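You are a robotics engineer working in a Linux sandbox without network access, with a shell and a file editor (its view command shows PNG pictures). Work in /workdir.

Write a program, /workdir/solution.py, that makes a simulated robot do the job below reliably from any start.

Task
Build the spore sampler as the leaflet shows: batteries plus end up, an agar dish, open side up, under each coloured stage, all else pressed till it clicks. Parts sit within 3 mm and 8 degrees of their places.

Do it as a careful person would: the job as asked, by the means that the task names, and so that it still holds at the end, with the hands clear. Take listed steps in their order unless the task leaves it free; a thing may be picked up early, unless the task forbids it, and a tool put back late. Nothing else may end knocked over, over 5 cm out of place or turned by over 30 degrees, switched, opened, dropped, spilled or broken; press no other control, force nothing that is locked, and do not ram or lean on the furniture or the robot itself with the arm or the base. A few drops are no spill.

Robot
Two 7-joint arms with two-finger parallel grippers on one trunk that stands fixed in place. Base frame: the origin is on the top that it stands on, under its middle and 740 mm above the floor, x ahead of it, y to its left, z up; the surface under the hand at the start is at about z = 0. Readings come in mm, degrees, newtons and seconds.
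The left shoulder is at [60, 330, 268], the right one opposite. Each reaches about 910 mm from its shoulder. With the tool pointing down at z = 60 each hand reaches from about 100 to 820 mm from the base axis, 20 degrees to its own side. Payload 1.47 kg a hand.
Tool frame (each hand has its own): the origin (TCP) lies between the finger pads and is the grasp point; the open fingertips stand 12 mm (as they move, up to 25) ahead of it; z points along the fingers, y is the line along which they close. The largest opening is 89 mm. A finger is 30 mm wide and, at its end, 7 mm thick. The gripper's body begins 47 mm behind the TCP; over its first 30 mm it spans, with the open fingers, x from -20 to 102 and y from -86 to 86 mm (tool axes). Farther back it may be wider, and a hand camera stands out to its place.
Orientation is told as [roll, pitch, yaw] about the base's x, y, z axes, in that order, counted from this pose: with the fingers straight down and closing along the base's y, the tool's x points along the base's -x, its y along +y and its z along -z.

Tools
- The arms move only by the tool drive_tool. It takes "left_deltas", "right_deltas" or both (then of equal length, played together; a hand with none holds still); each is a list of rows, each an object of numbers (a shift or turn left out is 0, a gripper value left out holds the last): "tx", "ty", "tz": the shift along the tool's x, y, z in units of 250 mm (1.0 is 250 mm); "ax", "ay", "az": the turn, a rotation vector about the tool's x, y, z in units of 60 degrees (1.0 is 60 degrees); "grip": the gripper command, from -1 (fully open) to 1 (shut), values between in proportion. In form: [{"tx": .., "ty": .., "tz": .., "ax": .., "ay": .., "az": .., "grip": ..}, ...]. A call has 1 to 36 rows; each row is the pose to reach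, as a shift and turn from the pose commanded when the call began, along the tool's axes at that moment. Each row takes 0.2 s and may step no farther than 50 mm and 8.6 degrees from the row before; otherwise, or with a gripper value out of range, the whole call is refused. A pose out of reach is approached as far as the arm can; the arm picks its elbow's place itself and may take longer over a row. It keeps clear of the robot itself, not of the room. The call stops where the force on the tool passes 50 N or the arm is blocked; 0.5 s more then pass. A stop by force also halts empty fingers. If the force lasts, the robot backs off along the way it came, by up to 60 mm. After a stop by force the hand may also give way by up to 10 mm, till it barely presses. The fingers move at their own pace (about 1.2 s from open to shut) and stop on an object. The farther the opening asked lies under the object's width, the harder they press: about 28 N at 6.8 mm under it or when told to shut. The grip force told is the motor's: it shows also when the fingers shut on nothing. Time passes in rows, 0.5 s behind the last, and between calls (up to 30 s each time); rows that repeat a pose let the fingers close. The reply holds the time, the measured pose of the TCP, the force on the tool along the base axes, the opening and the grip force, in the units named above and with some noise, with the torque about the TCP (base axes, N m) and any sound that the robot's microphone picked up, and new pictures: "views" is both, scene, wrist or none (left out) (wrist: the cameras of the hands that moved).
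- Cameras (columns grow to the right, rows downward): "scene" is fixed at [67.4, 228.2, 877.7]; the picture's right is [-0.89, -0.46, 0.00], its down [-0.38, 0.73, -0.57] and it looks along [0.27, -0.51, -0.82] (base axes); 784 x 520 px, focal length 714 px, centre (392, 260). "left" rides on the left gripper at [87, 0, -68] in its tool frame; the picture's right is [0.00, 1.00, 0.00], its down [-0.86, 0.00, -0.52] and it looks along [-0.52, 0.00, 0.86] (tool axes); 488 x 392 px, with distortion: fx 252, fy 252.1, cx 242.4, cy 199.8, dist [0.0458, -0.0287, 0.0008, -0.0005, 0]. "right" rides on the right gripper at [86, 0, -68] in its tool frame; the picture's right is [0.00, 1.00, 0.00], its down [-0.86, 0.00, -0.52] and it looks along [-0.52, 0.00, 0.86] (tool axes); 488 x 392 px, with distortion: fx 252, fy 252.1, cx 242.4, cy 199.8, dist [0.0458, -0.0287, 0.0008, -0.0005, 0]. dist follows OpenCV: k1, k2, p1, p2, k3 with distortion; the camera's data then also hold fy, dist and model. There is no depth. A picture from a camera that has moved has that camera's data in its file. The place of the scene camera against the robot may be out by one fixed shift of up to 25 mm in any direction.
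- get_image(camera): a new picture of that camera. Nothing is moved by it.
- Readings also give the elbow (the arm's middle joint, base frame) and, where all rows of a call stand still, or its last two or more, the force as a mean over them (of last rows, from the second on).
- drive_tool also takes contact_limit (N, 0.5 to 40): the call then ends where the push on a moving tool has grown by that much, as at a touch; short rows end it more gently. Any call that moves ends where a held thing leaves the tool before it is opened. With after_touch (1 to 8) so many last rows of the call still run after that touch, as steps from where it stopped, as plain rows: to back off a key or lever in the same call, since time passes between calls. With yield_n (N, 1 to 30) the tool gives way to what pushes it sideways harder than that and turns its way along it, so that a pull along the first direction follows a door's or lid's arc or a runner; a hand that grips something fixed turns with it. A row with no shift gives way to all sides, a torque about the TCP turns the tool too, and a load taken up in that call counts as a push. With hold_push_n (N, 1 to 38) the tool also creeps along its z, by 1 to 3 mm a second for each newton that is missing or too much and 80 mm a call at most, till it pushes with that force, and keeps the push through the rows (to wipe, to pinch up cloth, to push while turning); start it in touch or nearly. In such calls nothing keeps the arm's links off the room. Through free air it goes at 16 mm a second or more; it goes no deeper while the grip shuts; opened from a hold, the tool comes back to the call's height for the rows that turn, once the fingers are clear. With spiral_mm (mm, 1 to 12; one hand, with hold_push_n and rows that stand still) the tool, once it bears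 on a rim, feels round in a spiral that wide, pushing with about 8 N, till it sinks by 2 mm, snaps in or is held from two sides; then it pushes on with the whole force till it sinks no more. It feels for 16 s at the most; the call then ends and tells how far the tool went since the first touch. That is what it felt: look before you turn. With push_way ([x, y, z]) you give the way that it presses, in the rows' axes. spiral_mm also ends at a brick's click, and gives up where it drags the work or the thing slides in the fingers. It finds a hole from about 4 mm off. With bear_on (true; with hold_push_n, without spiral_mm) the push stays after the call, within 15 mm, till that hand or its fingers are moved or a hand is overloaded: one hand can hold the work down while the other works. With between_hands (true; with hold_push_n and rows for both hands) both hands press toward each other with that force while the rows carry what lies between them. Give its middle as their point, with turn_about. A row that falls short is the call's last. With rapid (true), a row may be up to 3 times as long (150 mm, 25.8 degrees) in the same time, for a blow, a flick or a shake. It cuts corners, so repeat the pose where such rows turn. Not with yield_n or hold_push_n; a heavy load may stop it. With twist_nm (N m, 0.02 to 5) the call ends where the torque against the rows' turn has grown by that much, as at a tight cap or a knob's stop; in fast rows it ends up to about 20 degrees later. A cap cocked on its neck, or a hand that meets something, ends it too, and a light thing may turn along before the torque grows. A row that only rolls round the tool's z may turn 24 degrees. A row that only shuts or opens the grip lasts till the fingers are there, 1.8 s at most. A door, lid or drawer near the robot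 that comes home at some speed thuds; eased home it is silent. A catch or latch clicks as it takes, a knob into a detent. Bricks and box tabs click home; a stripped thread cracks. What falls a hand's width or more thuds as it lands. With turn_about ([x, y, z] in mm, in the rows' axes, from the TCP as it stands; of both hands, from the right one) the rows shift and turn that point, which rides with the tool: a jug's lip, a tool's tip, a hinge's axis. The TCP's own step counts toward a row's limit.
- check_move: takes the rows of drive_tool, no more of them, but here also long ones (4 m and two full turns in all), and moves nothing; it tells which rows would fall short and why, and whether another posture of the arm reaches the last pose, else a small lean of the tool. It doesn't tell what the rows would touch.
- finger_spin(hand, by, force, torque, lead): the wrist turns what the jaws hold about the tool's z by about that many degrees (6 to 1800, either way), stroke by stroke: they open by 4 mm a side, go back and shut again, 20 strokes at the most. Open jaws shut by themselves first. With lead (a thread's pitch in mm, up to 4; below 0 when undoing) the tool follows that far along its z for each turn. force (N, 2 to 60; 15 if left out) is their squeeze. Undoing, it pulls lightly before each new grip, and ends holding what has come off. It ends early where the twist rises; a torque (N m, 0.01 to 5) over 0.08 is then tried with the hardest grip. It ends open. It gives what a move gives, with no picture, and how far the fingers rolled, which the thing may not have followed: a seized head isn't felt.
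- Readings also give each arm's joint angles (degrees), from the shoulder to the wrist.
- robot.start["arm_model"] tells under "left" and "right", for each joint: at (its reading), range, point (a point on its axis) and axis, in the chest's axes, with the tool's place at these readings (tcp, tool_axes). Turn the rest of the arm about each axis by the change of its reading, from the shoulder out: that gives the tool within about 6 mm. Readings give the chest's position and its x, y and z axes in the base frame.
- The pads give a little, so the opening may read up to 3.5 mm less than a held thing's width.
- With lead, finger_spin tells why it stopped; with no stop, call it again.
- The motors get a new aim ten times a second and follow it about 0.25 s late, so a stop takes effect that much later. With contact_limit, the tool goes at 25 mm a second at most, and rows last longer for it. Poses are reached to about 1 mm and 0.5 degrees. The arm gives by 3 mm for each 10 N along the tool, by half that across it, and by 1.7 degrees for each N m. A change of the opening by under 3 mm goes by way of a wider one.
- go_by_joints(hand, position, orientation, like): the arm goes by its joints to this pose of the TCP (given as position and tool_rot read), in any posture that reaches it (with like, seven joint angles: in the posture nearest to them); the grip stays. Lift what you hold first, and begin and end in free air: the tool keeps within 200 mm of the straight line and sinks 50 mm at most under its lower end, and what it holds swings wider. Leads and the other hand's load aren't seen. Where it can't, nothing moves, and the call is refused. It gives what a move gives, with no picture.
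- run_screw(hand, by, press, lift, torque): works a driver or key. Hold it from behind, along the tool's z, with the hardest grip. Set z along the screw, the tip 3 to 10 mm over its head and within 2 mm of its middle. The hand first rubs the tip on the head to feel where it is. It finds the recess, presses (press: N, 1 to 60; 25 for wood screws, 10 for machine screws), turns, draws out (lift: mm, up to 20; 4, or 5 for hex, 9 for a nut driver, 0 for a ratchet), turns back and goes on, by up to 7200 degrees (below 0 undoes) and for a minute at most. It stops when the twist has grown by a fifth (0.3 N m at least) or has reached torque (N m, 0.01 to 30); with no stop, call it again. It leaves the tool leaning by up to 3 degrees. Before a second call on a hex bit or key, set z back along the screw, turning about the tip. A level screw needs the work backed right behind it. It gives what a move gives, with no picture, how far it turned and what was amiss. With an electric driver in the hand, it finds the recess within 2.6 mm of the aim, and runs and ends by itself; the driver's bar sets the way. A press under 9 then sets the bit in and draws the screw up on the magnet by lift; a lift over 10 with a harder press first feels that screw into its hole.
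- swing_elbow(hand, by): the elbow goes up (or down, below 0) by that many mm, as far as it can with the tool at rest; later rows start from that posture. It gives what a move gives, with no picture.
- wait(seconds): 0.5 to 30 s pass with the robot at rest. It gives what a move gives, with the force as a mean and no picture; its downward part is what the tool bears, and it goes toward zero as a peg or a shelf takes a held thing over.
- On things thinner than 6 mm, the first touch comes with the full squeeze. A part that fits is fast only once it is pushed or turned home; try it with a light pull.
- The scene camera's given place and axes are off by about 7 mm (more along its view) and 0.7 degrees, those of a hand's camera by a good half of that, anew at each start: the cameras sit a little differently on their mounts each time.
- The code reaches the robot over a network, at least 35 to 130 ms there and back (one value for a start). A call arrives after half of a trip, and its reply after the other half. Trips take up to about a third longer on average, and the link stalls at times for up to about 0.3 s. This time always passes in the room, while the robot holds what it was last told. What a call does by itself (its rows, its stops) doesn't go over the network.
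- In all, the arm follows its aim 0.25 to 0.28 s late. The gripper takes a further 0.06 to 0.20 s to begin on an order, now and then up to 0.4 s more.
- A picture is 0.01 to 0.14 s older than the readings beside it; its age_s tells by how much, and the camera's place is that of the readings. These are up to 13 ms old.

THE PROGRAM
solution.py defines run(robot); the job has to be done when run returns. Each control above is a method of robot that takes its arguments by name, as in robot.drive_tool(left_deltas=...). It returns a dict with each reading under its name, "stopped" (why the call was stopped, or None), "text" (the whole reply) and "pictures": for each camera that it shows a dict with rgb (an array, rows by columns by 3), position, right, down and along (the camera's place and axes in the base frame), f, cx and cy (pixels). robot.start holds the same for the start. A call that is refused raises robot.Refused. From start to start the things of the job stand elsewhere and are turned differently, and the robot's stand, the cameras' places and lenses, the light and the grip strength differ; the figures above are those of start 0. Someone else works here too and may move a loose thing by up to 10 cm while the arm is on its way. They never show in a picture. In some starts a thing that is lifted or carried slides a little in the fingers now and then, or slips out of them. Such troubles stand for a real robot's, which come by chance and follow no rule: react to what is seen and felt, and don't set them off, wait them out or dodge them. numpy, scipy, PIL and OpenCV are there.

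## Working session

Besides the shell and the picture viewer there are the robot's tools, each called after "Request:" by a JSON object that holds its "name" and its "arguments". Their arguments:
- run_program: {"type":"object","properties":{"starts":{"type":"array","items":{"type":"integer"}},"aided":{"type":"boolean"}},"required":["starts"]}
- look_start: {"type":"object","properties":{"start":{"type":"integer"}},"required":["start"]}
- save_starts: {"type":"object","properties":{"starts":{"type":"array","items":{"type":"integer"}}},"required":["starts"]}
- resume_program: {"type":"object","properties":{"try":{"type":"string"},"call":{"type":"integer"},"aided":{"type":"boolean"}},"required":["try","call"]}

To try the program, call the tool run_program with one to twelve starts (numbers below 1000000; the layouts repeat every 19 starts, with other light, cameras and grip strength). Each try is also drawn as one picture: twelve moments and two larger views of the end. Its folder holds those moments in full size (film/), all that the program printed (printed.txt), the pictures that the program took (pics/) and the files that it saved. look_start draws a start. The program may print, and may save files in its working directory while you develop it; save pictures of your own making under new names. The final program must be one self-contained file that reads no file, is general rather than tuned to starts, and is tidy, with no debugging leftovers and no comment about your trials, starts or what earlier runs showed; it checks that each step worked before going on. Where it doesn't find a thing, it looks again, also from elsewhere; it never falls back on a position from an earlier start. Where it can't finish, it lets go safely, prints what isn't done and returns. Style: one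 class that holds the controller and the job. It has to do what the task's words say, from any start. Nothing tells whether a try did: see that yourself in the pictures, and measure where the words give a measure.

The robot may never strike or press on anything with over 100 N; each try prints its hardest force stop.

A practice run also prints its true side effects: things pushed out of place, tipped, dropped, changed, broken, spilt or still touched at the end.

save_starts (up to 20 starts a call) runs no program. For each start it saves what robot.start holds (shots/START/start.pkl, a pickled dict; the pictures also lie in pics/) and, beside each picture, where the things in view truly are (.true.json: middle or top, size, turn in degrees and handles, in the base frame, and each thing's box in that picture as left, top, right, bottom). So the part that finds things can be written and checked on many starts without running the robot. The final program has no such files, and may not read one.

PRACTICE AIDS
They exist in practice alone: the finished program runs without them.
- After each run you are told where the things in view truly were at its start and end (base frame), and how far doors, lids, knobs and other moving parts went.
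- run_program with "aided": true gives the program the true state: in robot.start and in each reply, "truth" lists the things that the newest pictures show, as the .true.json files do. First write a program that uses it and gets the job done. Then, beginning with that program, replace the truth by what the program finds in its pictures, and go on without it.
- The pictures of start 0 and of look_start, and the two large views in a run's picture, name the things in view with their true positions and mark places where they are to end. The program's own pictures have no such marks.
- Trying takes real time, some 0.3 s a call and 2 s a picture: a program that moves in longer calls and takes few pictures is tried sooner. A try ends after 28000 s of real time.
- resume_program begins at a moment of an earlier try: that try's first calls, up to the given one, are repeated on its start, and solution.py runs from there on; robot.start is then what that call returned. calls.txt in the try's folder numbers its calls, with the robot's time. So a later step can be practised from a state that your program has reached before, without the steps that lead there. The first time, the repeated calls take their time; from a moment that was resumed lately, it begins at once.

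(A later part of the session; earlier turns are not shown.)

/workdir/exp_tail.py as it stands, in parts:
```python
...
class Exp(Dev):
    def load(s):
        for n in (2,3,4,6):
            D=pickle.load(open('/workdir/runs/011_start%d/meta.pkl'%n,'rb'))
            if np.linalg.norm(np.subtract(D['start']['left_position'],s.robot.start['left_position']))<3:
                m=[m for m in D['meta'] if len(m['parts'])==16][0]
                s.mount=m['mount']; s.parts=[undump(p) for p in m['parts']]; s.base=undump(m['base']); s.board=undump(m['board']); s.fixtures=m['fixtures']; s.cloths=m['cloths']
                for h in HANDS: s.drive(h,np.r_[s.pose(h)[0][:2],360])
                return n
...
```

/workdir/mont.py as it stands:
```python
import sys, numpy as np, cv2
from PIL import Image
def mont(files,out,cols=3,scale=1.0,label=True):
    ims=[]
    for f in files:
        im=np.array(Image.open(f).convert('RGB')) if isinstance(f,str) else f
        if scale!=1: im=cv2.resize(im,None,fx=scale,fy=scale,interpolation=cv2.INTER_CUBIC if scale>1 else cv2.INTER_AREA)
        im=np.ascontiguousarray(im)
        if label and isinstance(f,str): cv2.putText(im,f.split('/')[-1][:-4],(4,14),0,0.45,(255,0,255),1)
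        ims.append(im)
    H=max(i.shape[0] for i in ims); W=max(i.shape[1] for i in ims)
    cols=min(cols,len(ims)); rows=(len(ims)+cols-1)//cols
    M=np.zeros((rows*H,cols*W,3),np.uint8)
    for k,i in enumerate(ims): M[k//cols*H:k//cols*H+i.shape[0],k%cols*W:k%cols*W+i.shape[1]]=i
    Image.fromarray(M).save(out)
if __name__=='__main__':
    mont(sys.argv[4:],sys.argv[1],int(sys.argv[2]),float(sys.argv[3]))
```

```bash
cd /workdir; cat src/50_look.py src/60_job.py
```

```text
    # ------------------------------------------------------------------ looking round
    def park(self, hand):
        return self.travel(hand, np.array([100.0, SIDE[hand] * 660, 400]), tool_axes(SIDE[hand] * 20))

    def use(self, hand):
        """Make way for this hand: the other one goes to its own side."""
        if self.active != hand:
            self.park(OTHER[hand])
            self.active = hand

    def look(self, hand, point, stands):
        """A list of one picture of the point, from the first stand (yaw, pitch, distance) in reach."""
        for yaw, pitch, distance in stands:
            axes = tool_axes(yaw, pitch)
            position = point - axes @ (CAMERA_PLACE + distance * CAMERA_AXIS)
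            if self.is_free(hand, position, axes) and self.travel(hand, position, axes):
                return [self.snap(hand)]
        return []

    def look_round(self, hand, point, distance, count):
        """Pictures of a point from several sides."""
        self.use(hand)
        bearing = heading(point - self.arms[hand].shoulder)
        views = []
        for yaw, pitch in sorted(ROUND[:count], reverse=bool(self.joints(hand)[6] < 0)):
            views += self.look(hand, point, [(bearing + 180 + yaw, pitch + lean, distance + more)
                                             for more in (0, 60, 120) for lean in (0, 20, -15, 35)])
        return views

    def scan(self, hand, offset=0):
        """Pictures of this hand's side of the table, from above."""
        self.use(hand)
        ys = np.arange(500, -101, -200) if hand == "left" else np.arange(-700, -299, 200)
        stands = [(SIDE[hand] * yaw, CAMERA_PITCH, 350) for yaw in (0, -20, 20, 45)]
        return [view for x, row in ((230, ys), (470, ys[::-1])) for y in row
                for view in self.look(hand, np.array([x - offset / 2, y + offset, 0]), stands)]

    def survey(self):
        """Find the base, calibrate the cameras on it, and map the table."""
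        for hand in HANDS:
            self.drive(hand, np.r_[self.pose(hand)[0][:2], 360])
        views = []
        for offset in 0, 100, -60:
            views += self.scan("left", offset) + self.scan("right", offset)
            self.base = self.find_base(views)
            if self.base:
                break
        else:
            return False
        self.find_fixtures(views)
        for hand in HANDS[::-1]:
            views += self.look_round(hand, self.base.place + 46 * UP, 200, 6)
            own = [view for view in views if view.hand == hand]
            self.base = self.fit(self.base, own, [20, 20, 3, 0.1, 0.1, 10],
                                 (14, 10, 8, 6, 4, 3, 2, 1.5, 1.5), calibrate=True)
        for view in views:
            view.layers = {}
        self.find_fixtures(views)
        self.find_parts(views)
        return True

    def gone(self, part, views):
        """Whether the pictures show the place of a part, and no such part there."""
        views = [view for view in self.best_views(views, middle(part), 2)
                 if np.linalg.norm(self.camera(view)[0] - part.place) < 420
                 and self.usable(view, part, self.edges_seen(view, part, self.screens(part))[1]).sum() > 30]
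        shifts = patch(*[np.arange(-3, 3.1, 1.5)] * 2, 0)
        return bool(views) and max(self.likeness(part, [view], shifts)[0].max() for view in views) < 0.15

    def take_stock(self, views):
        """Strike off the parts that have left their places, and find the missing ones."""
        self.parts = [part for part in self.parts if part.seated or not self.gone(part, views)]
        known = len(self.parts)
        for floor in 0, self.base.place[2] + BASE.height:
            self.find_parts(views, floor)
        return self.parts[known:]

    def seek(self, point):
        """Look round a point for the missing parts, and over the whole table if they aren't there."""
        point = np.r_[point[:2], 20]
        near = [hand for hand in HANDS if np.linalg.norm(point - self.arms[hand].shoulder) < 680]
        hand = self.active if self.active in near else HANDS[int(point[1] < 0)]
        for part in self.take_stock(self.look_round(hand, point, 240, 4)):
            part.inspected = np.linalg.norm(part.place - point) < 80
        for offset in 0, 100:
            if self.missing():
                self.take_stock(self.scan(self.active, offset) + self.scan(OTHER[self.active], offset))

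    def lose(self, part):
        self.forget(part)
        self.seek(middle(part))

    # ------------------------------------------------------------------ close looks
    def sight(self, thing, view, slack):
        """The thing where one picture shows it, not far from where it was."""
        return self.judged(self.fit(thing, [view], slack, (7, 5, 3, 2, 1.5)), [view])

    def sight_held(self, hand, view):
        """Measure how the part lies in the fingers, where it may have slid or turned."""
        position, axes = self.pose(hand)
        part = self.in_room(hand)
        best = self.fit(part, [view], [1.5, 0.5, 0.03, 0.3, 0.3, 0.5], (4, 3, 2, 1.5), axes)
        shifts = patch(np.arange(-15, 15.1, 1.5), 0, np.arange(-6, 15.1, 1.5)) @ axes.T
        pads = position + axes[:, 2] * (fingertip(part.width) - 6)
        guesses = []
        for twist in turn(axes[:, 1], np.arange(-30, 31, 6)):
            guess = changed(part, place=pads + twist @ (part.place - pads), axes=twist @ part.axes)
            evidence = self.likeness(guess, [view], shifts)[1]
            guesses.append((evidence.max(), changed(guess, place=guess.place + shifts[evidence.argmax()])))
        guesses = [part] + [guess for _, guess in sorted(guesses, key=lambda pair: -pair[0])[:4]]
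        slid = max((self.fit(guess, [view], [3, 0.7, 3, 1.5, 6, 1.5], (6, 4, 3, 2, 1.5), axes)
                    for guess in guesses), key=lambda found: found.match)
        apart = np.linalg.norm(slid.place - best.place) / 2 + angle(slid.axes[:, 2], best.axes[:, 2]) / 6
        if apart > 1 and slid.match > 1.15 * best.match:
            best = slid
        self.held[hand] = changed(best, place=(best.place - position) @ axes, axes=axes.T @ best.axes)

    def move_base(self, base):
        """Take the base, and all that is built on it, to be at a new place."""
        twist = base.axes @ self.base.axes.T
        self.parts = [changed(part, place=base.place + twist @ (part.place - self.base.place),
                              axes=twist @ part.axes) if part.seated else part for part in self.parts]
        self.base = base

    def seat_for(self, part, foot):
        """The part as it is to sit; in the stack, that is on the stage under it."""
        place = self.base.place + self.base.axes @ foot
        stages = [other for other in self.parts if other.seated and other.shape.tiers
                  and np.linalg.norm((other.place - place)[:2]) < 10]
        place[:2] = stages[-1].place[:2] if stages else place[:2]
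        return changed(part, place=place, axes=self.base.axes, seated=True, hand=None)

    # ------------------------------------------------------------------ gripping
    def pick_up(self, part, plan):
        """Grip a part as planned and lift it. Tells whether it is in the hand."""
        hand, way = plan.hand, plan.way
        position, axes = way.position, way.axes
        self.use(hand)
        if not self.travel(hand, position + HOVER * UP, axes):
            self.failures.append((hand, position, axes))
            return False
        self.set_opening(hand, plan.opening)
        above = max((part.place + part.shape.hull @ part.axes.T)[:, 2]) + 38 - position[2]
        for height in HOVER, np.clip(above, 20, HOVER - 10):
            if height < HOVER:
                self.drive(hand, position + height * UP, axes)
            view = self.snap(hand)
            seen = self.sight(part, view, [4, 4, 0, 0, 0, 4])
            others = [other for other in self.parts if not other.seated and other.tag is not part.tag
                      and np.linalg.norm(other.place - part.place) < 200 and self.gone(other, [view])]
            if seen.likeness < 0.25 or others:
                for lost in others or [part]:
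                    self.forget(lost)
                self.seek(middle(part))
                return False
            self.remember(seen)
            if np.linalg.norm(seen.place - part.place) > 4:
                return False
            axes = seen.axes @ part.axes.T @ axes
            position, part = seen.place - axes @ plan.hold.place, seen
        self.align(hand, position + height * UP, axes)
        self.shift(hand, -height * UP, pace=5, contact_limit=4)
        if self.pose(hand)[0][2] < position[2] + 2.5 and self.grip(hand, part, plan.hold.width):
            self.shift(hand, HOVER * UP, pace=20)
            return self.holding(hand)
        self.failures.append((hand, position, axes))
        self.set_opening(hand, plan.opening)
        self.shift(hand, HOVER * UP)
        self.lose(part)
        return False

    def align(self, hand, position, axes):
        """Go to a pose by touch, and make up for what the arm misses it by. Returns why it stopped."""
        stopped = self.drive(hand, position, axes, pace=5, contact_limit=5)
        for _ in range(2):
            miss = position - self.pose(hand)[0]
            if not stopped and 0.4 < np.linalg.norm(miss[:2]) < 5:
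                self.shift(hand, miss)
        return stopped

    def grip(self, hand, part, width):
        """Shut the fingers. Tells whether they stopped on a thing of this width."""
        self.set_opening(hand, 0)
        if not width - 4.5 < self.opening(hand) < width + 2:
            return False
        position, axes = self.pose(hand)
        place, turned_by = (part.place - position) @ axes, axes.T @ part.axes
        place[1] -= (place + turned_by[:, 2] * part.shape.height / 2)[1]
        self.held[hand] = changed(part, place=place, axes=turned_by, hand=hand, width=width)
        self.forget(part)
        return True

    def holding(self, hand):
        """Whether the part is still in the fingers. If it isn't, it is sought."""
        if self.opening(hand) > self.held[hand].width - 6:
            return True
        place = self.in_room(hand).place
        self.held[hand] = None
        self.shift(hand, 40 * UP)
        self.set_opening(hand, 60)
        self.seek(place)
        return False

    # ------------------------------------------------------------------ placing
    def tool_for(self, hand, target):
        """The tool's pose at which the held part lies as the target does."""
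        axes = target.axes @ self.held[hand].axes.T
        return target.place - axes @ self.held[hand].place, axes

    def bring(self, hand, target, foot=None):
        """Bring the held part just over the target, by sight. Returns the target as it was seen."""
        width = self.held[hand].width
        ways = self.ways(hand, self.held[hand], target, (width, width + RELEASE), -1.5)
        way = next((way for way in ways[:5] if not self.refused(hand, way)), None)
        if not way:
            return None
        if not self.travel(hand, way.position + HOVER * UP, way.axes):
            if self.holding(hand):
                self.failures.append((hand, way.position, way.axes))
            return None
        spun = target.axes.T @ way.axes @ self.held[hand].axes
        for height in HOVER, target.shape.lead + 6:
            if not self.holding(hand):
                return None
            view = self.snap(hand)
            self.sight_held(hand, view)
            view.held = self.in_room(hand)
            if foot and height == HOVER:
                if not self.sight_seat(view, target):
                    return None
                target = self.seat_for(target, foot)
            goal = changed(target, axes=target.axes @ spun)
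            position, axes = self.tool_for(hand, goal)
            if self.align(hand, position + (target.shape.lead + 6) * UP, axes):
                return None
        return goal if self.holding(hand) else None

    def sight_seat(self, view, target):
        """Measure the base, and the stage under the target. Tells whether the base was there."""
        base = self.sight(self.base, view, [3, 3, 0.3, 0, 0, 2])
        if base.likeness < 0.3:
            return False
        self.move_base(base)
        stages = [part for part in self.parts if part.seated and part.shape.tiers
                  and np.linalg.norm((part.place - target.place)[:2]) < 10]
        if stages:
            self.remember(self.sight(stages[-1], view, [0.5, 0.5, 0.2, 0, 0, 0]))
        return True

    def clicked(self):
        return self.sounds.count("snap") > self.sounds.count("pop")

    def height_over(self, hand, target):
        return self.in_room(hand).place[2] - target.place[2]

    def ease(self, hand, tare):
        """Give way to the force on the tool, so that nothing springs when the fingers open."""
        self.shift(hand, 0, rest=2)
        force = self.force(hand) - tare
        if np.linalg.norm(force) > 1.5:
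            self.shift(hand, np.clip(force * (0.2, 0.2, 0.3), -2, 2))

    def press(self, hand, target, tare):
        """Lower the held part by touch, and push it home. Tells whether it got there."""
        clicks = target.seated and target.shape.clicks
        for limit in (3, 6, 10, 15) if clicks else (3, 5):
            depth = max(self.height_over(hand, target), 0) + 2.5 + 0.4 * limit
            self.shift(hand, -depth * UP, pace=1.5 if limit == 3 else 1, contact_limit=limit)
            if self.opening(hand) < self.held[hand].width - 6:
                return False
            self.ease(hand, tare)
            if self.clicked() if clicks else self.height_over(hand, target) < 2.2:
                return True
        return clicks and self.height_over(hand, target) < 2.2 and self.is_fast(hand, tare)

    def is_fast(self, hand, tare):
        """Whether the held part stands a light pull."""
        self.shift(hand, 2 * UP, rest=2)
        pull = tare[2] - self.force(hand)[2]
        self.shift(hand, -2 * UP)
        return pull > 2.5

    def put(self, hand, target, foot=None):
        """Put the held part at the target, and let it go there. Tells whether that worked."""
        target = self.bring(hand, target, foot)
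        if not target:
            return False
        self.shift(hand, 0, rest=2)
        tare, width = self.force(hand), self.held[hand].width
        for _ in range(3):
            if not self.press(hand, target, tare):
                self.shift(hand, (target.shape.lead + 20) * UP, pace=5)
                self.holding(hand)
                return False
            pops = self.sounds.count("pop")
            self.set_opening(hand, width + RELEASE)
            if self.sounds.count("pop") == pops:
                break
            self.set_opening(hand, 0)
        self.set_opening(hand, width + RELEASE) if self.opening(hand) < width + 3 else None
        self.held[hand] = None
        self.remember(target)
        self.shift(hand, 60 * UP, pace=15)
        return True

    def free_spots(self, part):
        """Places on the board where the part can stand by itself."""
        spots = patch(np.arange(-120, 121, 30), np.arange(-270, 271, 30), BOARD.height)
        spots = self.board.place + spots @ self.board.axes.T
        room = gaps(spots + 5 * UP, np.vstack([self.surroundings(part), self.cloths]))
        cost = np.linalg.norm(spots - part.place, axis=1) / 10 - np.minimum(room, 80)
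        return [changed(part, place=spots[i], axes=np.eye(3), hand=None, seated=False, inspected=False)
                for i in np.argsort(cost)[:8] if room[i] > 45]

    def set_aside(self, hand):
        """Put the held part down on a free spot."""
        for spot in self.free_spots(self.in_room(hand)):
            if not self.held[hand] or self.put(hand, spot):
                return

    # ------------------------------------------------------------------ the job
    def sits(self, hand, part):
        """Whether the part is seen on its seat, from where the hand is or else from all round."""
        for views in lambda: [self.snap(hand)], lambda: self.look_round(hand, middle(part), 200, 3):
            views = views()
            seen = self.judged(self.fit(part, views, [2, 2, 1.5, 3, 3, 3], (6, 4, 3, 2, 1.5)), views)
            if seen.likeness > 0.15 and np.linalg.norm(seen.place - part.place) < 3 and tilt(seen) < 7:
                return True
        return False

    def install(self, kind, foot):
        """One step of the leaflet. Tells whether the part ended on its seat."""
        self.failures = []
        for _ in range(ATTEMPTS):
            loose = [part for part in self.parts if part.shape is SHAPES[kind] and not part.seated]
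            if not loose:
                self.seek(self.base.place)
                if kind in self.missing():
                    return False
                continue
            part = min(loose, key=lambda part: np.linalg.norm(part.place - self.base.place))
            if tilt(part) > 1 and not part.inspected:
                self.lose(part)
                continue
            seat = self.seat_for(part, foot)
            plan = self.plan_grip(part, [seat]) or self.plan_grip(part, self.free_spots(part))
            if not plan:
                self.failures = []
                self.lose(part)
            elif self.pick_up(part, plan):
                hand, self.sounds = plan.hand, []
                for _ in range(3 if plan.target.seated else 0):
                    if self.held[hand] and self.put(hand, self.seat_for(part, foot), foot):
                        if self.sits(hand, self.parts[-1]):
                            return True
                        self.lose(self.parts[-1])
                if self.held[hand] and not plan.target.seated:
                    self.put(hand, plan.target)
                if self.held[hand]:
                    self.set_aside(hand)
                if self.held[hand]:
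                    return False
        return False

    def build(self):
        """Do the leaflet's steps in their order, and say what is left undone."""
        done = 0
        if self.survey():
            if self.missing():
                self.seek(self.base.place)
            while done < len(STEPS) and self.install(*STEPS[done]):
                done += 1
        for hand in HANDS:
            self.park(hand)
        left = ", ".join(SHAPES[kind].name for kind, _ in STEPS[done:])
        print(f"Not fitted: {left}." if left else "The spore sampler is built.")


def run(robot):
    SporeSampler(robot).build()
```

```bash
cd /workdir; cat dev_tail.py; cat exp_tail.py; cat rl.py; cat mock.py; cat sub.py; ls runs | tail -30
```

```text
import pickle, time, traceback
np.set_printoptions(precision=1, suppress=True, linewidth=200)
def _r(v): return np.round(np.asarray(v,float),1).tolist()
class Dev(SporeSampler):
    def __init__(s, robot):
        s.meta=[]; s.truth=robot.start.get('truth'); s.ncall=0; s.lines=[]; s.t=0; s.brief=[]; s.slips=0
        super().__init__(robot)
    def say(s,*a,brief=False):
        line='%d %.0fs '%(s.ncall,s.t)+' '.join(str(x) for x in a); s.lines.append(line)
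        if brief: s.brief.append(line)
    def take(s, reply):
        s.ncall+=1; s.t=reply.get('t',0); st=super().take(reply); h=s.active or 'left'
        if reply.get('heard') or (st and 'contact' not in str(st) and 'push' not in str(st)):
            s.say('  EV',reply.get('heard'),'|',str(st)[:110],'w',s.opening(h),brief=bool(reply.get('heard') not in ('snap',None,'') or (st and not s.quiet)))
        elif st: s.say('  stop',str(st)[:60],_r(s.pose(h)[0]))
        return st
    quiet=False
    def go(s,hand,position,axes,q):
        n=s.ncall; r=super().go(hand,position,axes,q)
        if r and n==s.ncall: s.ncall+=1; s.say('GO refused',hand,_r(position),r[:200],brief=True)
        return r
    def travel(s,hand,position,axes):
        t=time.process_time(); r=super().travel(hand,position,axes); t=time.process_time()-t
        if not r or t>2: s.say('travel',r,hand,_r(s.aim[hand][0]),'->',_r(position),'cpu %.1f'%t,brief=not r)
        return r
    def snap(s, hand):
        o=s.robot.get_image(camera=hand); s.ncall+=1; p=o['pictures'][hand]; s.truth=o.get('truth')
        v=s.view_of(hand,p); v.n=len(s.meta); v.truth=s.truth
        s.meta.append(dict(call=s.ncall,jpg=cv2.imencode('.png',v.rgb)[1],view={k:x for k,x in vars(v).items() if k not in('rgb','layers','held')},
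            held=v.held and s.dump(v.held),mount={h:m.copy() for h,m in s.mount.items()},parts=[s.dump(p) for p in s.parts],base=s.base and s.dump(s.base),
            board=s.board and s.dump(s.board),fixtures=s.fixtures,cloths=s.cloths))
        return v
    def dump(s,t): return {k:(x.name if k=='shape' else id(x) if k=='tag' else x) for k,x in vars(t).items()}
    def err(s,t,truth=None):
        key=t.shape.name.split()[0] if t.shape.name!='battery' else 'sampler battery'
        key={'battery':'cover'}.get(key,key)
        c=[u for u in (truth or s.truth or []) if key in u['name']]
        if not c: return ''
        m=t.place+t.axes[:,2]*(25.5 if t.shape is BASE else 13.5 if 'stage' in t.shape.name else t.shape.height/2)
        u=min(c,key=lambda u:np.linalg.norm(m-u['centre']))
        return 'ERR%s tilt%s'%(_r(m-u['centre']),u['tilt'])
    def desc(s,t): return '%s %s tilt %.1f like %.2f match %.2f %s'%(t.shape.name,_r(t.place),tilt(t),getattr(t,'likeness',-1),getattr(t,'match',-1),s.err(t))
    def survey(s):
        r=super().survey()
        if r:
            s.say('survey base',_r(s.base.place),'yaw %.0f'%heading(s.base.axes[:,0]),'match %.2f'%s.base.match,'missing',dict(s.missing()),'cpu %.0f'%time.process_time(),brief=True)
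            s.say('mounts',s.mount)
            for p in s.parts: s.say('  ',s.desc(p))
        return r
    def install(s,kind,foot):
        s.say('== install',kind); r=super().install(kind,foot)
        if not r: s.say('FAILED',kind,brief=True)
        return r
    def plan_grip(s,part,targets,*a,**k):
        t=time.process_time(); p=super().plan_grip(part,targets,*a,**k)
        s.say('plan',part.shape.name,_r(part.place),'tilt %.0f'%tilt(part),p and '%s cost %.1f lean %.0f w %.0f open %.0f seat %s'%(p.hand,p.cost,angle(p.hold.axes[:,2],-UP),p.hold.width,p.opening,p.target.seated),'cpu %.1f'%(time.process_time()-t),brief=not p)
        return p
    def sight(s,thing,view,slack):
        r=super().sight(thing,view,slack); s.say('  sight v%d'%view.n,s.desc(r),'moved',_r(r.place-thing.place)); return r
    def sight_held(s,hand,view):
        a=s.held[hand]; super().sight_held(hand,view); b=s.held[hand]; d=b.place-a.place; an=angle(a.axes[:,2],b.axes[:,2])
        s.say('  held v%d'%view.n,s.desc(s.in_room(hand)),'change',_r(d),'%.1f deg'%an,brief=np.linalg.norm(d)>3 or an>5)
    def gone(s,part,views):
        r=super().gone(part,views)
        if r: s.say('  gone',[v.n for v in views],s.desc(part),brief=True)
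        return r
    def seek(s,point):
        s.say('seek',_r(point),dict(s.missing()),brief=True); super().seek(point); s.say('seek done',dict(s.missing()),brief=bool(s.missing()))
    def take_stock(s,views):
        t=time.process_time(); r=super().take_stock(views)
        for p in r: s.say('  found',[views[0].n,views[-1].n],s.desc(p),'cpu %.0f'%(time.process_time()-t),brief=True)
        return r
    def grip(s,hand,part,width):
        r=super().grip(hand,part,width); s.say('  grip',r,'w',s.opening(hand),'at',_r(s.pose(hand)[0]),brief=not r); return r
    def ease(s,hand,tare):
        z=s.in_room(hand).place; f=s.force(hand)-tare; super().ease(hand,tare)
        s.say('  touch foot',_r(z),'F',_r(f),'eased',_r(s.in_room(hand).place),'F',_r(s.force(hand)-tare),s.sounds)
    def press(s,hand,target,tare):
        s.say('  press to',_r(target.place),'from',_r(s.in_room(hand).place)); s.quiet=True; r=super().press(hand,target,tare); s.quiet=False
        s.say('  pressed',target.shape.name,r,'h %.1f'%s.height_over(hand,target),s.sounds,brief=not r); return r
    def is_fast(s,hand,tare):
        r=super().is_fast(hand,tare); s.say('  pull test',r,brief=True); return r
    def judged(s,thing,views):
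        r=super().judged(thing,views); s.last=r; return r
    def sits(s,hand,part):
        n=len(s.meta); r=super().sits(hand,part); s.say('  sits',r,'v%d'%n,s.desc(s.last),'off',_r(s.last.place-part.place),brief=not r or len(s.meta)>n+1); return r
def run(robot):
    s=Dev(robot)
    try: s.build()
    except BaseException: s.say(traceback.format_exc()[-900:],brief=True)
    open('log.txt','w').write('\n'.join(s.lines)+'\n')
    pickle.dump(dict(meta=s.meta,start={k:v for k,v in robot.start.items() if k!='pictures'}),open('meta.pkl','wb'))
    print('\n'.join(l[:170] for l in s.brief)[-1300:]); print('t %.0f calls %d pics %d cpu %.0f'%(s.t,s.ncall,len(s.meta),time.process_time()))

byname={s.name:s for s in list(SHAPES.values())+[BASE,BOARD]}
def undump(d): return d and Record(**dict(d,shape=byname[d['shape']]))
class Exp(Dev):
    def load(s):
        for n in (2,3,4,6):
            D=pickle.load(open('/workdir/runs/011_start%d/meta.pkl'%n,'rb'))
            if np.linalg.norm(np.subtract(D['start']['left_position'],s.robot.start['left_position']))<3:
                m=[m for m in D['meta'] if len(m['parts'])==16][0]
                s.mount=m['mount']; s.parts=[undump(p) for p in m['parts']]; s.base=undump(m['base']); s.board=undump(m['board']); s.fixtures=m['fixtures']; s.cloths=m['cloths']
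                for h in HANDS: s.drive(h,np.r_[s.pose(h)[0][:2],360])
                return n
    def rd(s,hand,tag,z0=0):
        s.say('    ',tag,'h %.1f'%(s.pose(hand)[0][2]-z0),'xy',_r(s.pose(hand)[0][:2]),'F',_r(s.force(hand)-s.tare),'T',np.round(s.state[hand+'_torque'],2).tolist(),s.sounds)
    def steps(s,hand,z0,top=18,step=0.7,n=26):
        k=s.sounds.count('snap')
        for _ in range(n):
            s.shift(hand,-step*UP); s.rd(hand,'step',z0)
            if s.sounds.count('snap')>k or s.force(hand)[2]-s.tare[2]>top: break
        return s.sounds.count('snap')>k
    def fetch(s,kind):
        foot=[f for k,f in STEPS if k==kind][0]; s.say('==',kind)
        for _ in range(3):
            part=[p for p in s.parts if p.shape is SHAPES[kind]][0]
            plan=s.plan_grip(part,[s.seat_for(part,foot)])
            if not plan: return None
            if s.pick_up(part,plan): break
        else: return None
        hand=plan.hand; s.sounds=[]; t=s.bring(hand,s.seat_for(part,foot),foot)
        if not t: return None
        s.shift(hand,0,rest=2); s.tare=s.force(hand)
        return hand,t,s.pose(hand)[0][2]-s.height_over(hand,t)
    def let_go(s,hand,t,z0):
        s.set_opening(hand,s.held[hand].width+RELEASE); s.rd(hand,'opened',z0); s.held[hand]=None; s.remember(t)
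    def finish(s,hand,t):
        s.shift(hand,50*UP,pace=15); v=s.snap(hand); f=s.judged(s.fit(t,[v],[2,2,1.5,3,3,3],(6,4,3,2,1.5)),[v]); s.say('  after',s.desc(f),'off',_r(f.place-t.place),s.sounds,brief=True)
    def poke(s,hand,t):
        axes=s.aim[hand][1]; top=t.place+UP*(22.4 if 'stage' in t.shape.name else t.shape.height)
        s.shift(hand,UP*(top[2]+12+t.shape.lead*0.5-(s.pose(hand)[0][2]-26)),pace=15); s.set_opening(hand,2)
        pos=top-axes@(0,0,fingertip(2))+UP*15*abs(axes[2,0]); s.align(hand,pos+UP*7,axes); s.shift(hand,0,rest=2); s.tare=s.force(hand)
        s.steps(hand,pos[2],step=1.0); s.shift(hand,UP*10); s.rd(hand,'lifted',pos[2]); s.set_opening(hand,60)
    def build(s):
        n=s.load(); s.say('start',n)
        for kind in ('cover',*STAGES,'cone','cap','meter') if n!=6 else ('purple','blue','meter','cover'):
            r=s.fetch(kind)
            if not r: s.say('no fetch',kind,brief=True); break
            hand,t,z0=r; lead=t.shape.lead
            if n==2 or n==6 and kind in STAGES+('meter',):
                s.shift(hand,-(lead+6-(7 if kind!='meter' else 4))*UP,pace=2,contact_limit=3); s.rd(hand,'down',z0); s.steps(hand,z0)
                s.shift(hand,0,rest=2); s.rd(hand,'rest',z0)
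                if n==6 and kind=='blue':
                    for i in range(14):
                        s.shift(hand,np.array([0.6,0,0])); s.rd(hand,'side',z0)
                        if 'pop' in s.sounds: break
                    s.shift(hand,np.array([-0.6*(i+1),0,0])); s.rd(hand,'back',z0)
                    if not s.steps(hand,z0,top=20,step=1):
                        s.shift(hand,UP*(z0-s.aim[hand][0][2])); s.shift(hand,UP*3,rest=2); s.rd(hand,'pull',z0); s.snap(hand); s.shift(hand,-UP*3)
                        s.set_opening(hand,68); s.shift(hand,-UP*20,pace=5,contact_limit=4); s.set_opening(hand,0); s.rd(hand,'regrip',z0-20)
                        s.steps(hand,z0-20,top=20,step=1); s.shift(hand,UP*(z0-20-s.aim[hand][0][2])); z0-=20
                    for i in range(14):
                        s.shift(hand,UP*0.8); s.rd(hand,'pull',z0)
                        if s.sounds.count('pop')>1: break
                    s.shift(hand,-UP*0.8*(i+1)); s.steps(hand,z0,step=1)
                if n==6 and kind=='meter':
                    for i in range(12):
                        s.shift(hand,UP*0.8); s.rd(hand,'pull',z0)
                        if 'pop' in s.sounds: break
                    s.shift(hand,-UP*0.8*(i+1)); s.steps(hand,z0,step=1)
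                s.let_go(hand,t,z0)
            elif n==3:
                s.shift(hand,-(lead+6-2.8)*UP,pace=1.5,contact_limit=3); s.rd(hand,'down',z0); s.let_go(hand,t,z0); s.poke(hand,t)
            else:
                if n==6: s.shift(hand,np.array([2.0,1.5,0]))
                way=(-UP@s.aim[hand][1]).tolist()
                s.shift(hand,-UP*3); s.shift(hand,0,rest=8,hold_push_n=14,push_way=way,**(dict(spiral_mm=4) if n==6 or kind in('blue','yellow','cap') else {}))
                s.say(s.state['text'][:420].replace('\n',' ')); s.rd(hand,'push',z0); s.let_go(hand,t,z0)
            s.finish(hand,t)
def run(robot):
    s=Exp(robot)
    try: s.build()
    except BaseException: s.say(traceback.format_exc()[-900:],brief=True)
    open('log.txt','w').write('\n'.join(s.lines)+'\n')
    pickle.dump(dict(meta=s.meta,start={k:v for k,v in robot.start.items() if k!='pictures'}),open('meta.pkl','wb'))
    print('\n'.join(l[:170] for l in s.brief)[-500:]); print('t %.0f calls %d pics %d cpu %.0f'%(s.t,s.ncall,len(s.meta),time.process_time()))
"""load a run's meta.pkl"""
from off import *
byname={s.name:s for s in list(SHAPES.values())+[BASE,BOARD]}
def undump(d): return d and Record(**dict(d,shape=byname[d['shape']]))
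class Run:
    def __init__(s,name):
        D=pickle.load(open('/workdir/runs/%s/meta.pkl'%name,'rb')); s.meta=D['meta']; s.S=SporeSampler(FakeRobot(D['start'])); s.start=D['start']
    def view(s,n):
        m=s.meta[n]; return Record(**m['view'],rgb=cv2.imdecode(m['jpg'],1),layers={},held=undump(m['held']))
    def at(s,n):
        """state as it was when picture n was taken"""
        m=s.meta[n]; S=s.S; S.mount=m['mount']; S.parts=[undump(p) for p in m['parts']]; S.base=undump(m['base']); S.board=undump(m['board']); S.fixtures=m['fixtures']; S.cloths=m['cloths']
        v=s.view(n); h=v.hand; p,R=v.tool; S.state=dict(S.state); S.active=h
        S.state[h+'_position']=p; S.state[h+'_tool_rot']=Rotation.from_matrix(R@TOOL_DOWN).as_euler('xyz',degrees=True); S.state[h+'_gripper_width']=v.opening
        S.state[h+'_joint angles']=S.inverse(h,p,R)[0][0]; S.aim[h]=(p,R)
        S.held=dict.fromkeys(HANDS)
        if v.held: S.held[h]=changed(v.held,place=(v.held.place-p)@R,axes=R.T@v.held.axes)
        return S,v
def gam(im,g=0.55): return (255*(im/255.)**g).astype(np.uint8)
"""kinematic mock: no vision, tests planning/travel/job logic"""
from off import *
exec(compile(open('dev_tail.py').read(),'tail','exec'))
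cal=pickle.load(open('tmp/cal.pkl','rb')); byname={s.name:s for s in SHAPES.values()}
class Mock:
    Refused=RuntimeError
    def __init__(s,start): s.start=start; s.st={k:v for k,v in start.items() if k not in('pictures','truth')}; s.st['t']=0
    def setpose(s,h,p,R,q=None):
        s.st[h+'_position']=list(p); s.st[h+'_tool_rot']=Rotation.from_matrix(R@TOOL_DOWN).as_euler('xyz',degrees=True).tolist()
        if q is None:
            q,l=s.S.inverse(h,p,R); q=q[0]
            if l[0]<0: print('   !! drive beyond reach',h,p,l)
        s.st[h+'_joint angles']=list(q)
    def drive_tool(s,contact_limit=None,**k):
        (key,rows),=k.items(); h=key.split('_')[0]; p,R=s.S.pose(h); r=rows[-1]; heard=None; stopped=None
        p=p+R@np.array([r['tx'],r['ty'],r['tz']])*250; R=R@spin(np.array([r['ax'],r['ay'],r['az']])*60)
        if contact_limit and s.S.held[h]:
            p=p+UP*(2.5+0.4*contact_limit); heard='snap'; stopped='contact'
        s.setpose(h,p,R); s.st['t']+=0.5+0.2*len(rows)
        if 'grip' in r: s.st[h+'_gripper_width']=(1-r['grip'])*44.4 if r['grip']<1 else s.S.w
        return dict(s.st,stopped=stopped,heard=heard)
    def go_by_joints(s,hand,position,orientation,like):
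        s.st['t']+=1+np.abs(np.array(like)-s.S.joints(hand)).max()/30
        s.setpose(hand,position,Rotation.from_euler('xyz',orientation,degrees=True).as_matrix()@TOOL_DOWN,like); return dict(s.st,stopped=None)
class M(Dev):
    def snap(s,h): s.meta.append(0); return Record(n=len(s.meta),hand=h)
    def sight(s,t,v,sl): return changed(t,likeness=1)
    def sight_held(s,h,v): pass
    def gone(s,p,v): return False
    def sits(s,h,p): return True
    def grip(s,h,p,w): s.w=w; return super().grip(h,p,w)
    def lose(s,p): s.look_round(s.active,middle(p),240,4); p.inspected=True
    def take_stock(s,v): return []
    def survey(s):
        base,parts,fx,s.base,s.parts,s.fixtures=s.base,s.parts,s.fixtures,None,[],s.fixtures[:6]
        for hand in HANDS: s.drive(hand,np.r_[s.pose(hand)[0][:2],360])
        n=[len(s.scan(h)) for h in HANDS]; s.base,s.fixtures=base,fx
        n+=[len(s.look_round(h,base.place+46*UP,200,6)) for h in HANDS[::-1]]; s.parts=parts
        s.say('views',n,brief=True); return True
for L,f in sets().items():
    if sys.argv[1:] and str(L) not in sys.argv[1:]: continue
    S0,V,T=load(f); t=[t for t in T if 'base' in t['name']][0]; S0.mount=cal[L]
    S0.base=thing_at(BASE,np.r_[t['centre'][:2],t['foot_top_z'][0]],turn(UP,t['yaw'])); S0.find_fixtures(V)
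    R=Mock(S0.robot.start); S=R.S=M(R)
    S.base,S.board,S.fixtures,S.cloths=S0.base,S0.board,S0.fixtures,S0.cloths
    for n,p,a in pickle.load(open('tmp/parts%d.pkl'%L,'rb')): S.parts.append(S.settled(thing_at(byname[n],p,a)))
    t0=time.time(); print('L',L,end=' '); S.build(); print('\n'.join(S.brief)); print('t %.0f calls %d pics %d cpu %.0f'%(S.t,S.ncall,len(S.meta),time.time()-t0),flush=True)
    open('tmp/mock%d.txt'%L,'w').write('\n'.join(S.lines))
def sub(f,a,b):
    f='/workdir/src/'+f; s=open(f).read(); assert s.count(a)==1,(f,s.count(a),a); open(f,'w').write(s.replace(a,b))
def method(f,name,text):
    """replace a whole method"""
    import re
    f='/workdir/src/'+f; s=open(f).read(); m=re.search(r'(    @staticmethod\n)?    def %s\(.*?(?=\n\n    (def |@|# -)|\n\n\n|\n\Z)'%name,s,re.S); assert m,name
    s=s[:m.start()]+text.strip('\n')+s[m.end():] if text else s[:m.start()]+s[m.end():].lstrip('\n')
    open(f,'w').write(s)
005_start2
006_start2
007_start2
008_start0
008_start4
009_start20
009_start21
009_start22
009_start24
009_start25
009_start26
009_start27
009_start28
009_start29
009_start30
009_start31
009_start32
010_start33
010_start34
010_start35
010_start36
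010_start37
011_start2
011_start3
011_start4
011_start6
012_start2
012_start3
012_start4
012_start6
```

```bash
cd /workdir; tail -42 runs/012_start4/log.txt | cut -c1-200; tail -32 runs/012_start4/calls.txt | cut -c1-260; ls runs/012_start4 runs/012_start4/film
```

```text
157 204s   sight v30 inlet cone [242.5, 83.4, 9.0] tilt 0.0 like 0.50 match 0.80 ERR[0.5, -0.6, 0.0] tilt0 moved [0.3, 0.1, -0.0]
159 205s   sight v31 inlet cone [242.6, 83.1, 9.0] tilt 0.0 like 0.41 match 0.63 ERR[0.6, -0.9, 0.0] tilt0 moved [0.1, -0.3, -0.0]
163 210s   grip True w 19.5 at [242.9, 83.4, 63.2]
166 212s   held v32 inlet cone [393.7, 25.3, 245.1] tilt 0.1 like 0.41 match 0.61 ERR[0.7, -0.8, 0.1] tilt0 change [-0.4, -0.2, 0.0] 0.1 deg
166 212s   sight v32 base [393.8, 19.0, 8.9] tilt 0.0 like 0.72 match 0.95 ERR[0.8, -0.9, -0.6] tilt0 moved [-0.1, -0.6, -0.0]
166 212s   sight v32 red stage [393.9, 24.6, 142.9] tilt 0.0 like 0.49 match 0.61 ERR[0.9, -0.4, -0.6] tilt0 moved [0.4, 0.3, -0.0]
168 216s   held v33 inlet cone [393.6, 24.7, 175.9] tilt 0.2 like 0.41 match 0.68 ERR[0.6, -0.3, -0.1] tilt0 change [0.0, 0.3, 0.0] 0.1 deg
174 224s   EV snap, pop, pop | None w 19.5
174 224s t: 223.7 left_position: [100.1, 659.8, 400.1] left_tool_rot: [0.1, 0.0, 19.7] left_wrist_force: [0.1, -0.4, 1.1] left_mean force: [0.12, 0.03, -0.12] left_torque: [-0.02, 0.03, 0.0] left_grip
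174 224s      push h -0.5 xy [395.1, 25.6] F [-2.5, -1.8, 12.7] T [-0.07, 0.09, 0.02] ['snap', 'pop', 'pop']
175 226s   EV snap, snap | None w 28.3
175 226s      opened h -0.3 xy [394.9, 25.5] F [0.7, 0.5, -0.1] T [0.02, -0.02, -0.03] ['snap', 'pop', 'pop', 'snap', 'snap']
177 227s   after inlet cone [393.8, 25.1, 165.0] tilt 0.0 like 0.52 match 0.80 ERR[0.8, 0.1, -0.0] tilt0 off [-0.1, 0.5, 0.0] ['snap', 'pop', 'pop', 'snap', 'snap']
177 227s == cap
177 227s plan dust cap [247.9, -104.0, 9.0] tilt 0 right cost 6.1 lean 0 w 27 open 39 seat True cpu 0.8
181 232s   sight v35 dust cap [249.0, -103.9, 9.0] tilt 0.0 like 0.62 match 0.86 ERR[1.0, -0.9, -0.1] tilt0 moved [1.2, 0.1, -0.0]
183 233s   sight v36 dust cap [248.8, -103.6, 9.0] tilt 0.0 like 0.60 match 0.91 ERR[0.8, -0.6, -0.1] tilt0 moved [-0.2, 0.3, -0.0]
188 239s   grip True w 27.1 at [248.4, -103.7, 37.1]
191 243s   held v37 dust cap [393.2, 26.6, 269.8] tilt 2.2 like 0.60 match 0.71 ERR[-0.6, 1.3, -2.3] tilt0 change [-2.3, -0.1, 1.8] 2.2 deg
191 243s   sight v37 base [393.8, 19.0, 8.9] tilt 0.0 like 0.71 match 0.97 ERR[0.8, -1.0, -0.6] tilt0 moved [-0.0, -0.0, -0.0]
191 243s   sight v37 inlet cone [393.9, 24.8, 164.9] tilt 0.0 like 0.53 match 0.81 ERR[0.9, -0.2, -0.1] tilt0 moved [0.0, 0.3, 0.0]
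194 247s   held v38 dust cap [394.1, 24.4, 211.7] tilt 0.2 like 0.60 match 0.67 ERR[0.1, 0.4, -2.5] tilt2 change [0.2, 0.1, 0.0] 0.0 deg
200 256s   EV snap, pop, pop | stopped in row 9 (right hand): it sank and bears again, or is held from two sides; the commanded pose is now t w 27.1
200 256s t: 255.6 left_position: [100.1, 659.8, 400.0] left_tool_rot: [0.1, 0.0, 19.7] left_wrist_force: [-0.3, 0.0, -0.1] left_mean force: [-0.08, -0.12, -0.07] left_torque: [-0.02, 0.0, -0.03] left_
200 256s      push h -0.6 xy [393.5, 25.6] F [-1.0, 0.5, 1.0] T [0.03, 0.08, 0.01] ['snap', 'pop', 'pop']
201 257s   EV snap, snap, snap | None w 36.1
201 257s      opened h -0.4 xy [393.5, 25.6] F [-1.4, 1.6, -1.2] T [-0.01, 0.01, -0.05] ['snap', 'pop', 'pop', 'snap', 'snap', 'snap']
203 258s   after dust cap [393.7, 25.3, 192.2] tilt 1.5 like 0.58 match 0.86 ERR[-0.3, 0.1, -2.0] tilt0 off [-0.2, 0.5, 0.3] ['snap', 'pop', 'pop', 'snap', 'snap', 'snap']
203 258s == meter
203 258s plan flow meter [325.5, -246.5, 9.0] tilt 0 left cost 3.6 lean 0 w 19 open 31 seat True cpu 0.4
205 266s   EV snap | None w 64.7
207 267s   sight v40 flow meter [325.4, -246.5, 9.0] tilt 0.0 like 0.36 match 0.94 ERR[0.4, -0.5, -0.6] tilt0 moved [-0.1, -0.0, -0.0]
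209 268s   sight v41 flow meter [325.4, -246.5, 9.0] tilt 0.0 like 0.36 match 0.88 ERR[0.4, -0.5, -0.6] tilt0 moved [-0.0, 0.0, -0.0]
214 275s   grip True w 18.5 at [325.1, -245.2, 84.6]
219 283s   held v42 flow meter [394.7, 92.0, 123.5] tilt 0.3 like 0.36 match 0.71 ERR[-0.4, -0.9, -0.1] tilt1 change [-0.7, 0.6, 0.0] 0.1 deg
219 283s   sight v42 base [393.5, 19.4, 8.9] tilt 0.0 like 0.74 match 0.99 ERR[0.5, -0.6, -0.6] tilt0 moved [-0.3, 0.4, 0.0]
222 287s   held v43 flow meter [393.4, 92.7, 61.3] tilt 0.5 like 0.36 match 0.77 ERR[0.3, -1.0, -0.3] tilt1 change [-0.4, 0.0, 0.0] 0.2 deg
228 294s   EV snap | None w 18.5
228 294s t: 294.5 left_position: [393.6, 94.6, 117.5] left_tool_rot: [-0.3, 0.1, -120.0] left_wrist_force: [-6.1, 4.6, 12.7] left_mean force: [-4.58, 3.23, 9.8] left_torque: [0.1, 0.2, 0.0] left_gripp
228 294s      push h -0.0 xy [393.6, 94.6] F [-5.5, 4.3, 13.3] T [0.1, 0.2, 0.0] ['snap']
229 296s      opened h -0.1 xy [393.5, 94.6] F [0.8, -0.3, 0.4] T [0.0, 0.0, -0.02] ['snap']
231 298s   after flow meter [393.0, 92.9, 41.7] tilt 0.1 like 0.57 match 0.90 ERR[0.1, -1.0, -0.9] tilt0 off [-0.4, -0.5, -0.2] ['snap']
200 255.6 s drive_tool
201 256.8 s drive_tool
202 258.2 s drive_tool
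203 258.2 s get_image
204 262.1 s go_by_joints
205 265.8 s go_by_joints
206 267.2 s drive_tool
207 267.2 s get_image
208 268.4 s drive_tool
209 268.5 s get_image
210 269.4 s drive_tool
211 270.2 s drive_tool
212 271.0 s drive_tool
213 273.2 s drive_tool
214 274.6 s drive_tool
215 276.0 s drive_tool
216 278.3 s drive_tool
217 280.5 s go_by_joints
218 282.6 s drive_tool
219 282.7 s get_image
220 286.2 s drive_tool
221 287.2 s drive_tool
222 287.3 s get_image
223 288.5 s drive_tool
224 289.3 s drive_tool
225 290.1 s drive_tool
226 291.3 s drive_tool
227 292.1 s drive_tool
228 294.5 s drive_tool
229 296.5 s drive_tool
230 297.9 s drive_tool
231 298.0 s get_image
runs/012_start4:
calls.txt
film
film.png
log.txt
meta.pkl
pics
printed.txt
solution.py

runs/012_start4/film:
00_0s.png
01_20s.png
02_39s.png
03_61s.png
04_79s.png
05_102s.png
06_125s.png
07_149s.png
08_180s.png
09_226s.png
10_266s.png
11_298s.png
```

```bash
cd /workdir; grep -n -B12 -A6 thud runs/012_start2/log.txt | cut -c1-200 | head -60
```

```text
142-197 225s      step h 0.8 xy [394.4, -77.4] F [-0.5, 1.0, 1.2] T [0.02, 0.03, -0.03] []
143-198 226s      step h 0.4 xy [394.1, -77.3] F [-1.5, 1.0, 1.0] T [0.06, 0.02, -0.02] []
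144-199 227s   EV snap | None w 55.0
145-199 227s      step h -0.8 xy [393.8, -77.2] F [-0.2, 2.8, 1.6] T [0.24, 0.0, -0.03] ['snap']
146-200 228s      rest h -1.0 xy [393.8, -77.0] F [-0.3, 3.5, 0.7] T [0.18, 0.03, 0.01] ['snap']
147-201 229s      opened h -1.5 xy [393.4, -77.6] F [0.6, 0.0, 0.1] T [0.02, 0.02, -0.01] ['snap']
148-203 231s   after red stage [392.8, -75.0, 141.8] tilt 0.7 like 0.63 match 0.60 ERR[-0.2, 0.2, -1.7] tilt0 off [-0.1, -0.1, -1.1] ['snap']
149-203 231s == cone
150-203 231s plan inlet cone [182.4, 110.7, 7.6] tilt 15 right cost 2.4 lean 0 w 20 open 32 seat True cpu 0.2
151-206 234s   sight v30 inlet cone [181.9, 110.7, 7.6] tilt 15.4 like 0.55 match 0.70 ERR[-0.4, 0.7, -0.2] tilt15 moved [-0.5, 0.0, -0.0]
152-208 235s   sight v31 inlet cone [182.0, 110.6, 7.6] tilt 15.4 like 0.49 match 0.61 ERR[-0.3, 0.6, -0.2] tilt15 moved [0.1, -0.1, -0.0]
153-211 240s   grip True w 19.8 at [168.0, 110.8, 58.9]
154:214 244s   EV thud | stopped (right hand): the held thing left the tool; the commanded pose is now the measured one w 0.0
155-214 244s travel False right [393.6, -75.4, 299.0] -> [392.9, -74.8, 298.1] cpu 0.1
156-216 247s seek [393.6, -75.3, 245.8] {'cone': 1}
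157-260 351s   found [36, 49] inlet cone [195.5, -81.7, 35.9] tilt 89.7 like 0.33 match 0.26 ERR[-306.5, -1.6, -5.0] tilt35 cpu 18
158-260 351s seek done {}
159-260 351s no fetch cone
```

```bash
cd /workdir; python3 mont.py tmp/a.png 2 0.8 runs/012_start4/film/09_226s.png runs/012_start4/film/10_266s.png runs/012_start4/film/11_298s.png runs/012_start2/film/0[89]*.png runs/012_start2/film/10*.png; ls runs/012_start2/film; cat runs/012_start4/printed.txt | tail -20 | cut -c1-250
```

```text
00_0s.png
01_20s.png
02_42s.png
03_60s.png
04_77s.png
05_100s.png
06_119s.png
07_150s.png
08_179s.png
09_214s.png
10_296s.png
11_352s.png
00 256s   EV snap, pop, pop | stopped in row 9 (right hand): it sank and bears again, or is held from two sides; the commanded pose is now t w 27.1
201 257s   EV snap, snap, snap | None w 36.1
203 258s   after dust cap [393.7, 25.3, 192.2] tilt 1.5 like 0.58 match 0.86 ERR[-0.3, 0.1, -2.0] tilt0 off [-0.2, 0.5, 0.3] ['snap', 'pop', 'pop', 'snap', 'snap', 'snap'
231 298s   after flow meter [393.0, 92.9, 41.7] tilt 0.1 like 0.57 match 0.90 ERR[0.1, -1.0, -0.9] tilt0 off [-0.4, -0.5, -0.2] ['snap']
t 298 calls 231 pics 45 cpu 19
```

View /workdir/tmp/a.png

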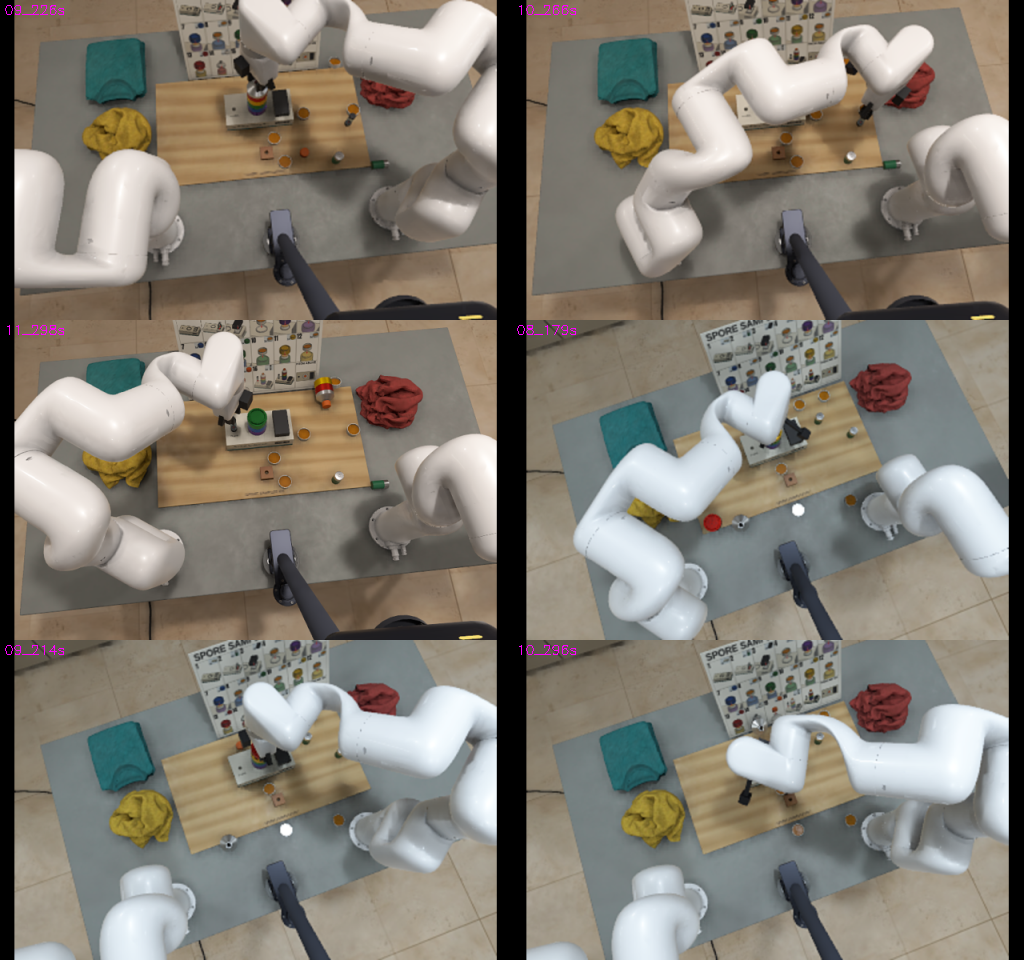

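```bash
cd /workdir; grep -h "GO refused" runs/01[12]_*/log.txt | cut -c1-330 | sort -k3 | awk '{k=$5$6$7$8; if(!(k in s)){s[k]=1; print}}' | head -20; grep -n -B8 -A10 "left the tool" runs/011_start6/log.txt | cut -c1-170 | head -40; python3 -c "
import pickle;s=pickle.load(open('shots/4/start.pkl','rb'));print(s['arm_model']['right']['range'])"
```

```text
117 226s GO refused left [181.2, -437.5, 180.0] it found no way there; nothing moved
164 206s GO refused right [169.9, 187.0, 140.0] it found no way there; nothing moved
95 190s GO refused right [189.8, -338.0, 112.0] it found no way there; nothing moved
143 350s GO refused right [189.8, -338.0, 300.0] it found no way there; nothing moved
124 290s GO refused right [189.9, -337.9, 300.0] it found no way there; nothing moved
114 248s GO refused right [189.9, -338.0, 112.4] it found no way there; nothing moved
133 306s GO refused right [189.9, -338.0, 112.5] it found no way there; nothing moved
105 232s GO refused right [189.9, -338.0, 300.0] it found no way there; nothing moved
408-764 1013s   press to [419.8, -310.4, 9.0] from [419.5, -310.6, 20.0]
409-765 1015s   EV None | stopped in row 8 (right hand): the force on the tool changed by as much as was asked; the commanded pose now l w 42.9
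410-766 1016s   touch foot [419.8, -310.2, 10.6] F [0.7, -0.2, -0.4] eased [419.8, -310.2, 10.6] F [0.6, 0.2, -0.8] []
411-766 1016s   pressed battery cover True h 1.6 []
412-768 1019s plan battery cover [419.8, -310.4, 9.0] tilt 0 right cost 6.0 lean 0 w 44 open 56 seat True cpu 0.7
413-773 1024s   sight v110 battery cover [419.7, -312.4, 8.5] tilt 0.0 like 0.64 match 0.50  moved [-0.1, -1.9, -0.5]
414-775 1026s   sight v111 battery cover [419.4, -312.0, 7.3] tilt 0.0 like 0.68 match 0.41  moved [-0.2, 0.3, -1.2]
415-780 1032s   grip True w 42.9 at [419.5, -311.5, 34.3]
416:782 1034s   EV None | stopped in row 1 (right hand): the held thing left the tool; the commanded pose is now the measured one w 0.0
417-782 1034s travel False right [420.3, -311.3, 128.0] -> [393.6, -195.5, 160.9] cpu 0.0
418-784 1037s seek [420.4, -311.8, 101.0] {'cover': 1}
419-792 1048s   found [112, 115] battery cover [420.6, -313.0, 9.0] tilt 0.0 like 0.79 match 0.83  cpu 3
420-792 1048s seek done {}
421-792 1048s plan battery cover [420.6, -313.0, 9.0] tilt 0 right cost 6.1 lean 0 w 44 open 56 seat True cpu 1.0
422-795 1054s   sight v116 battery cover [420.4, -313.3, 8.4] tilt 0.0 like 0.59 match 0.41  moved [-0.2, -0.3, -0.6]
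423-797 1055s   sight v117 battery cover [420.2, -313.7, 7.2] tilt 0.0 like 0.68 match 0.50  moved [-0.1, -0.4, -1.2]
424-802 1062s   grip True w 42.8 at [420.2, -313.5, 34.9]
425-806 1068s   held v118 battery cover [392.8, -194.8, 128.4] tilt 2.2 like 0.56 match 0.63  change [-1.1, -0.4, 5.7] 2.0 deg
426-806 1068s   sight v118 base [394.2, -129.3, 7.9] tilt 0.0 like 0.69 match 0.86 ERR[0.2, 0.7, -1.6] tilt0 moved [0.1, 0.2, 0.0]
[[-175.0, 175.0], [-116.0, 118.0], [-175.0, 175.0], [-3.0, 181.0], [-175.0, 175.0], [-95.0, 178.0], [-175.0, 175.0]]
```

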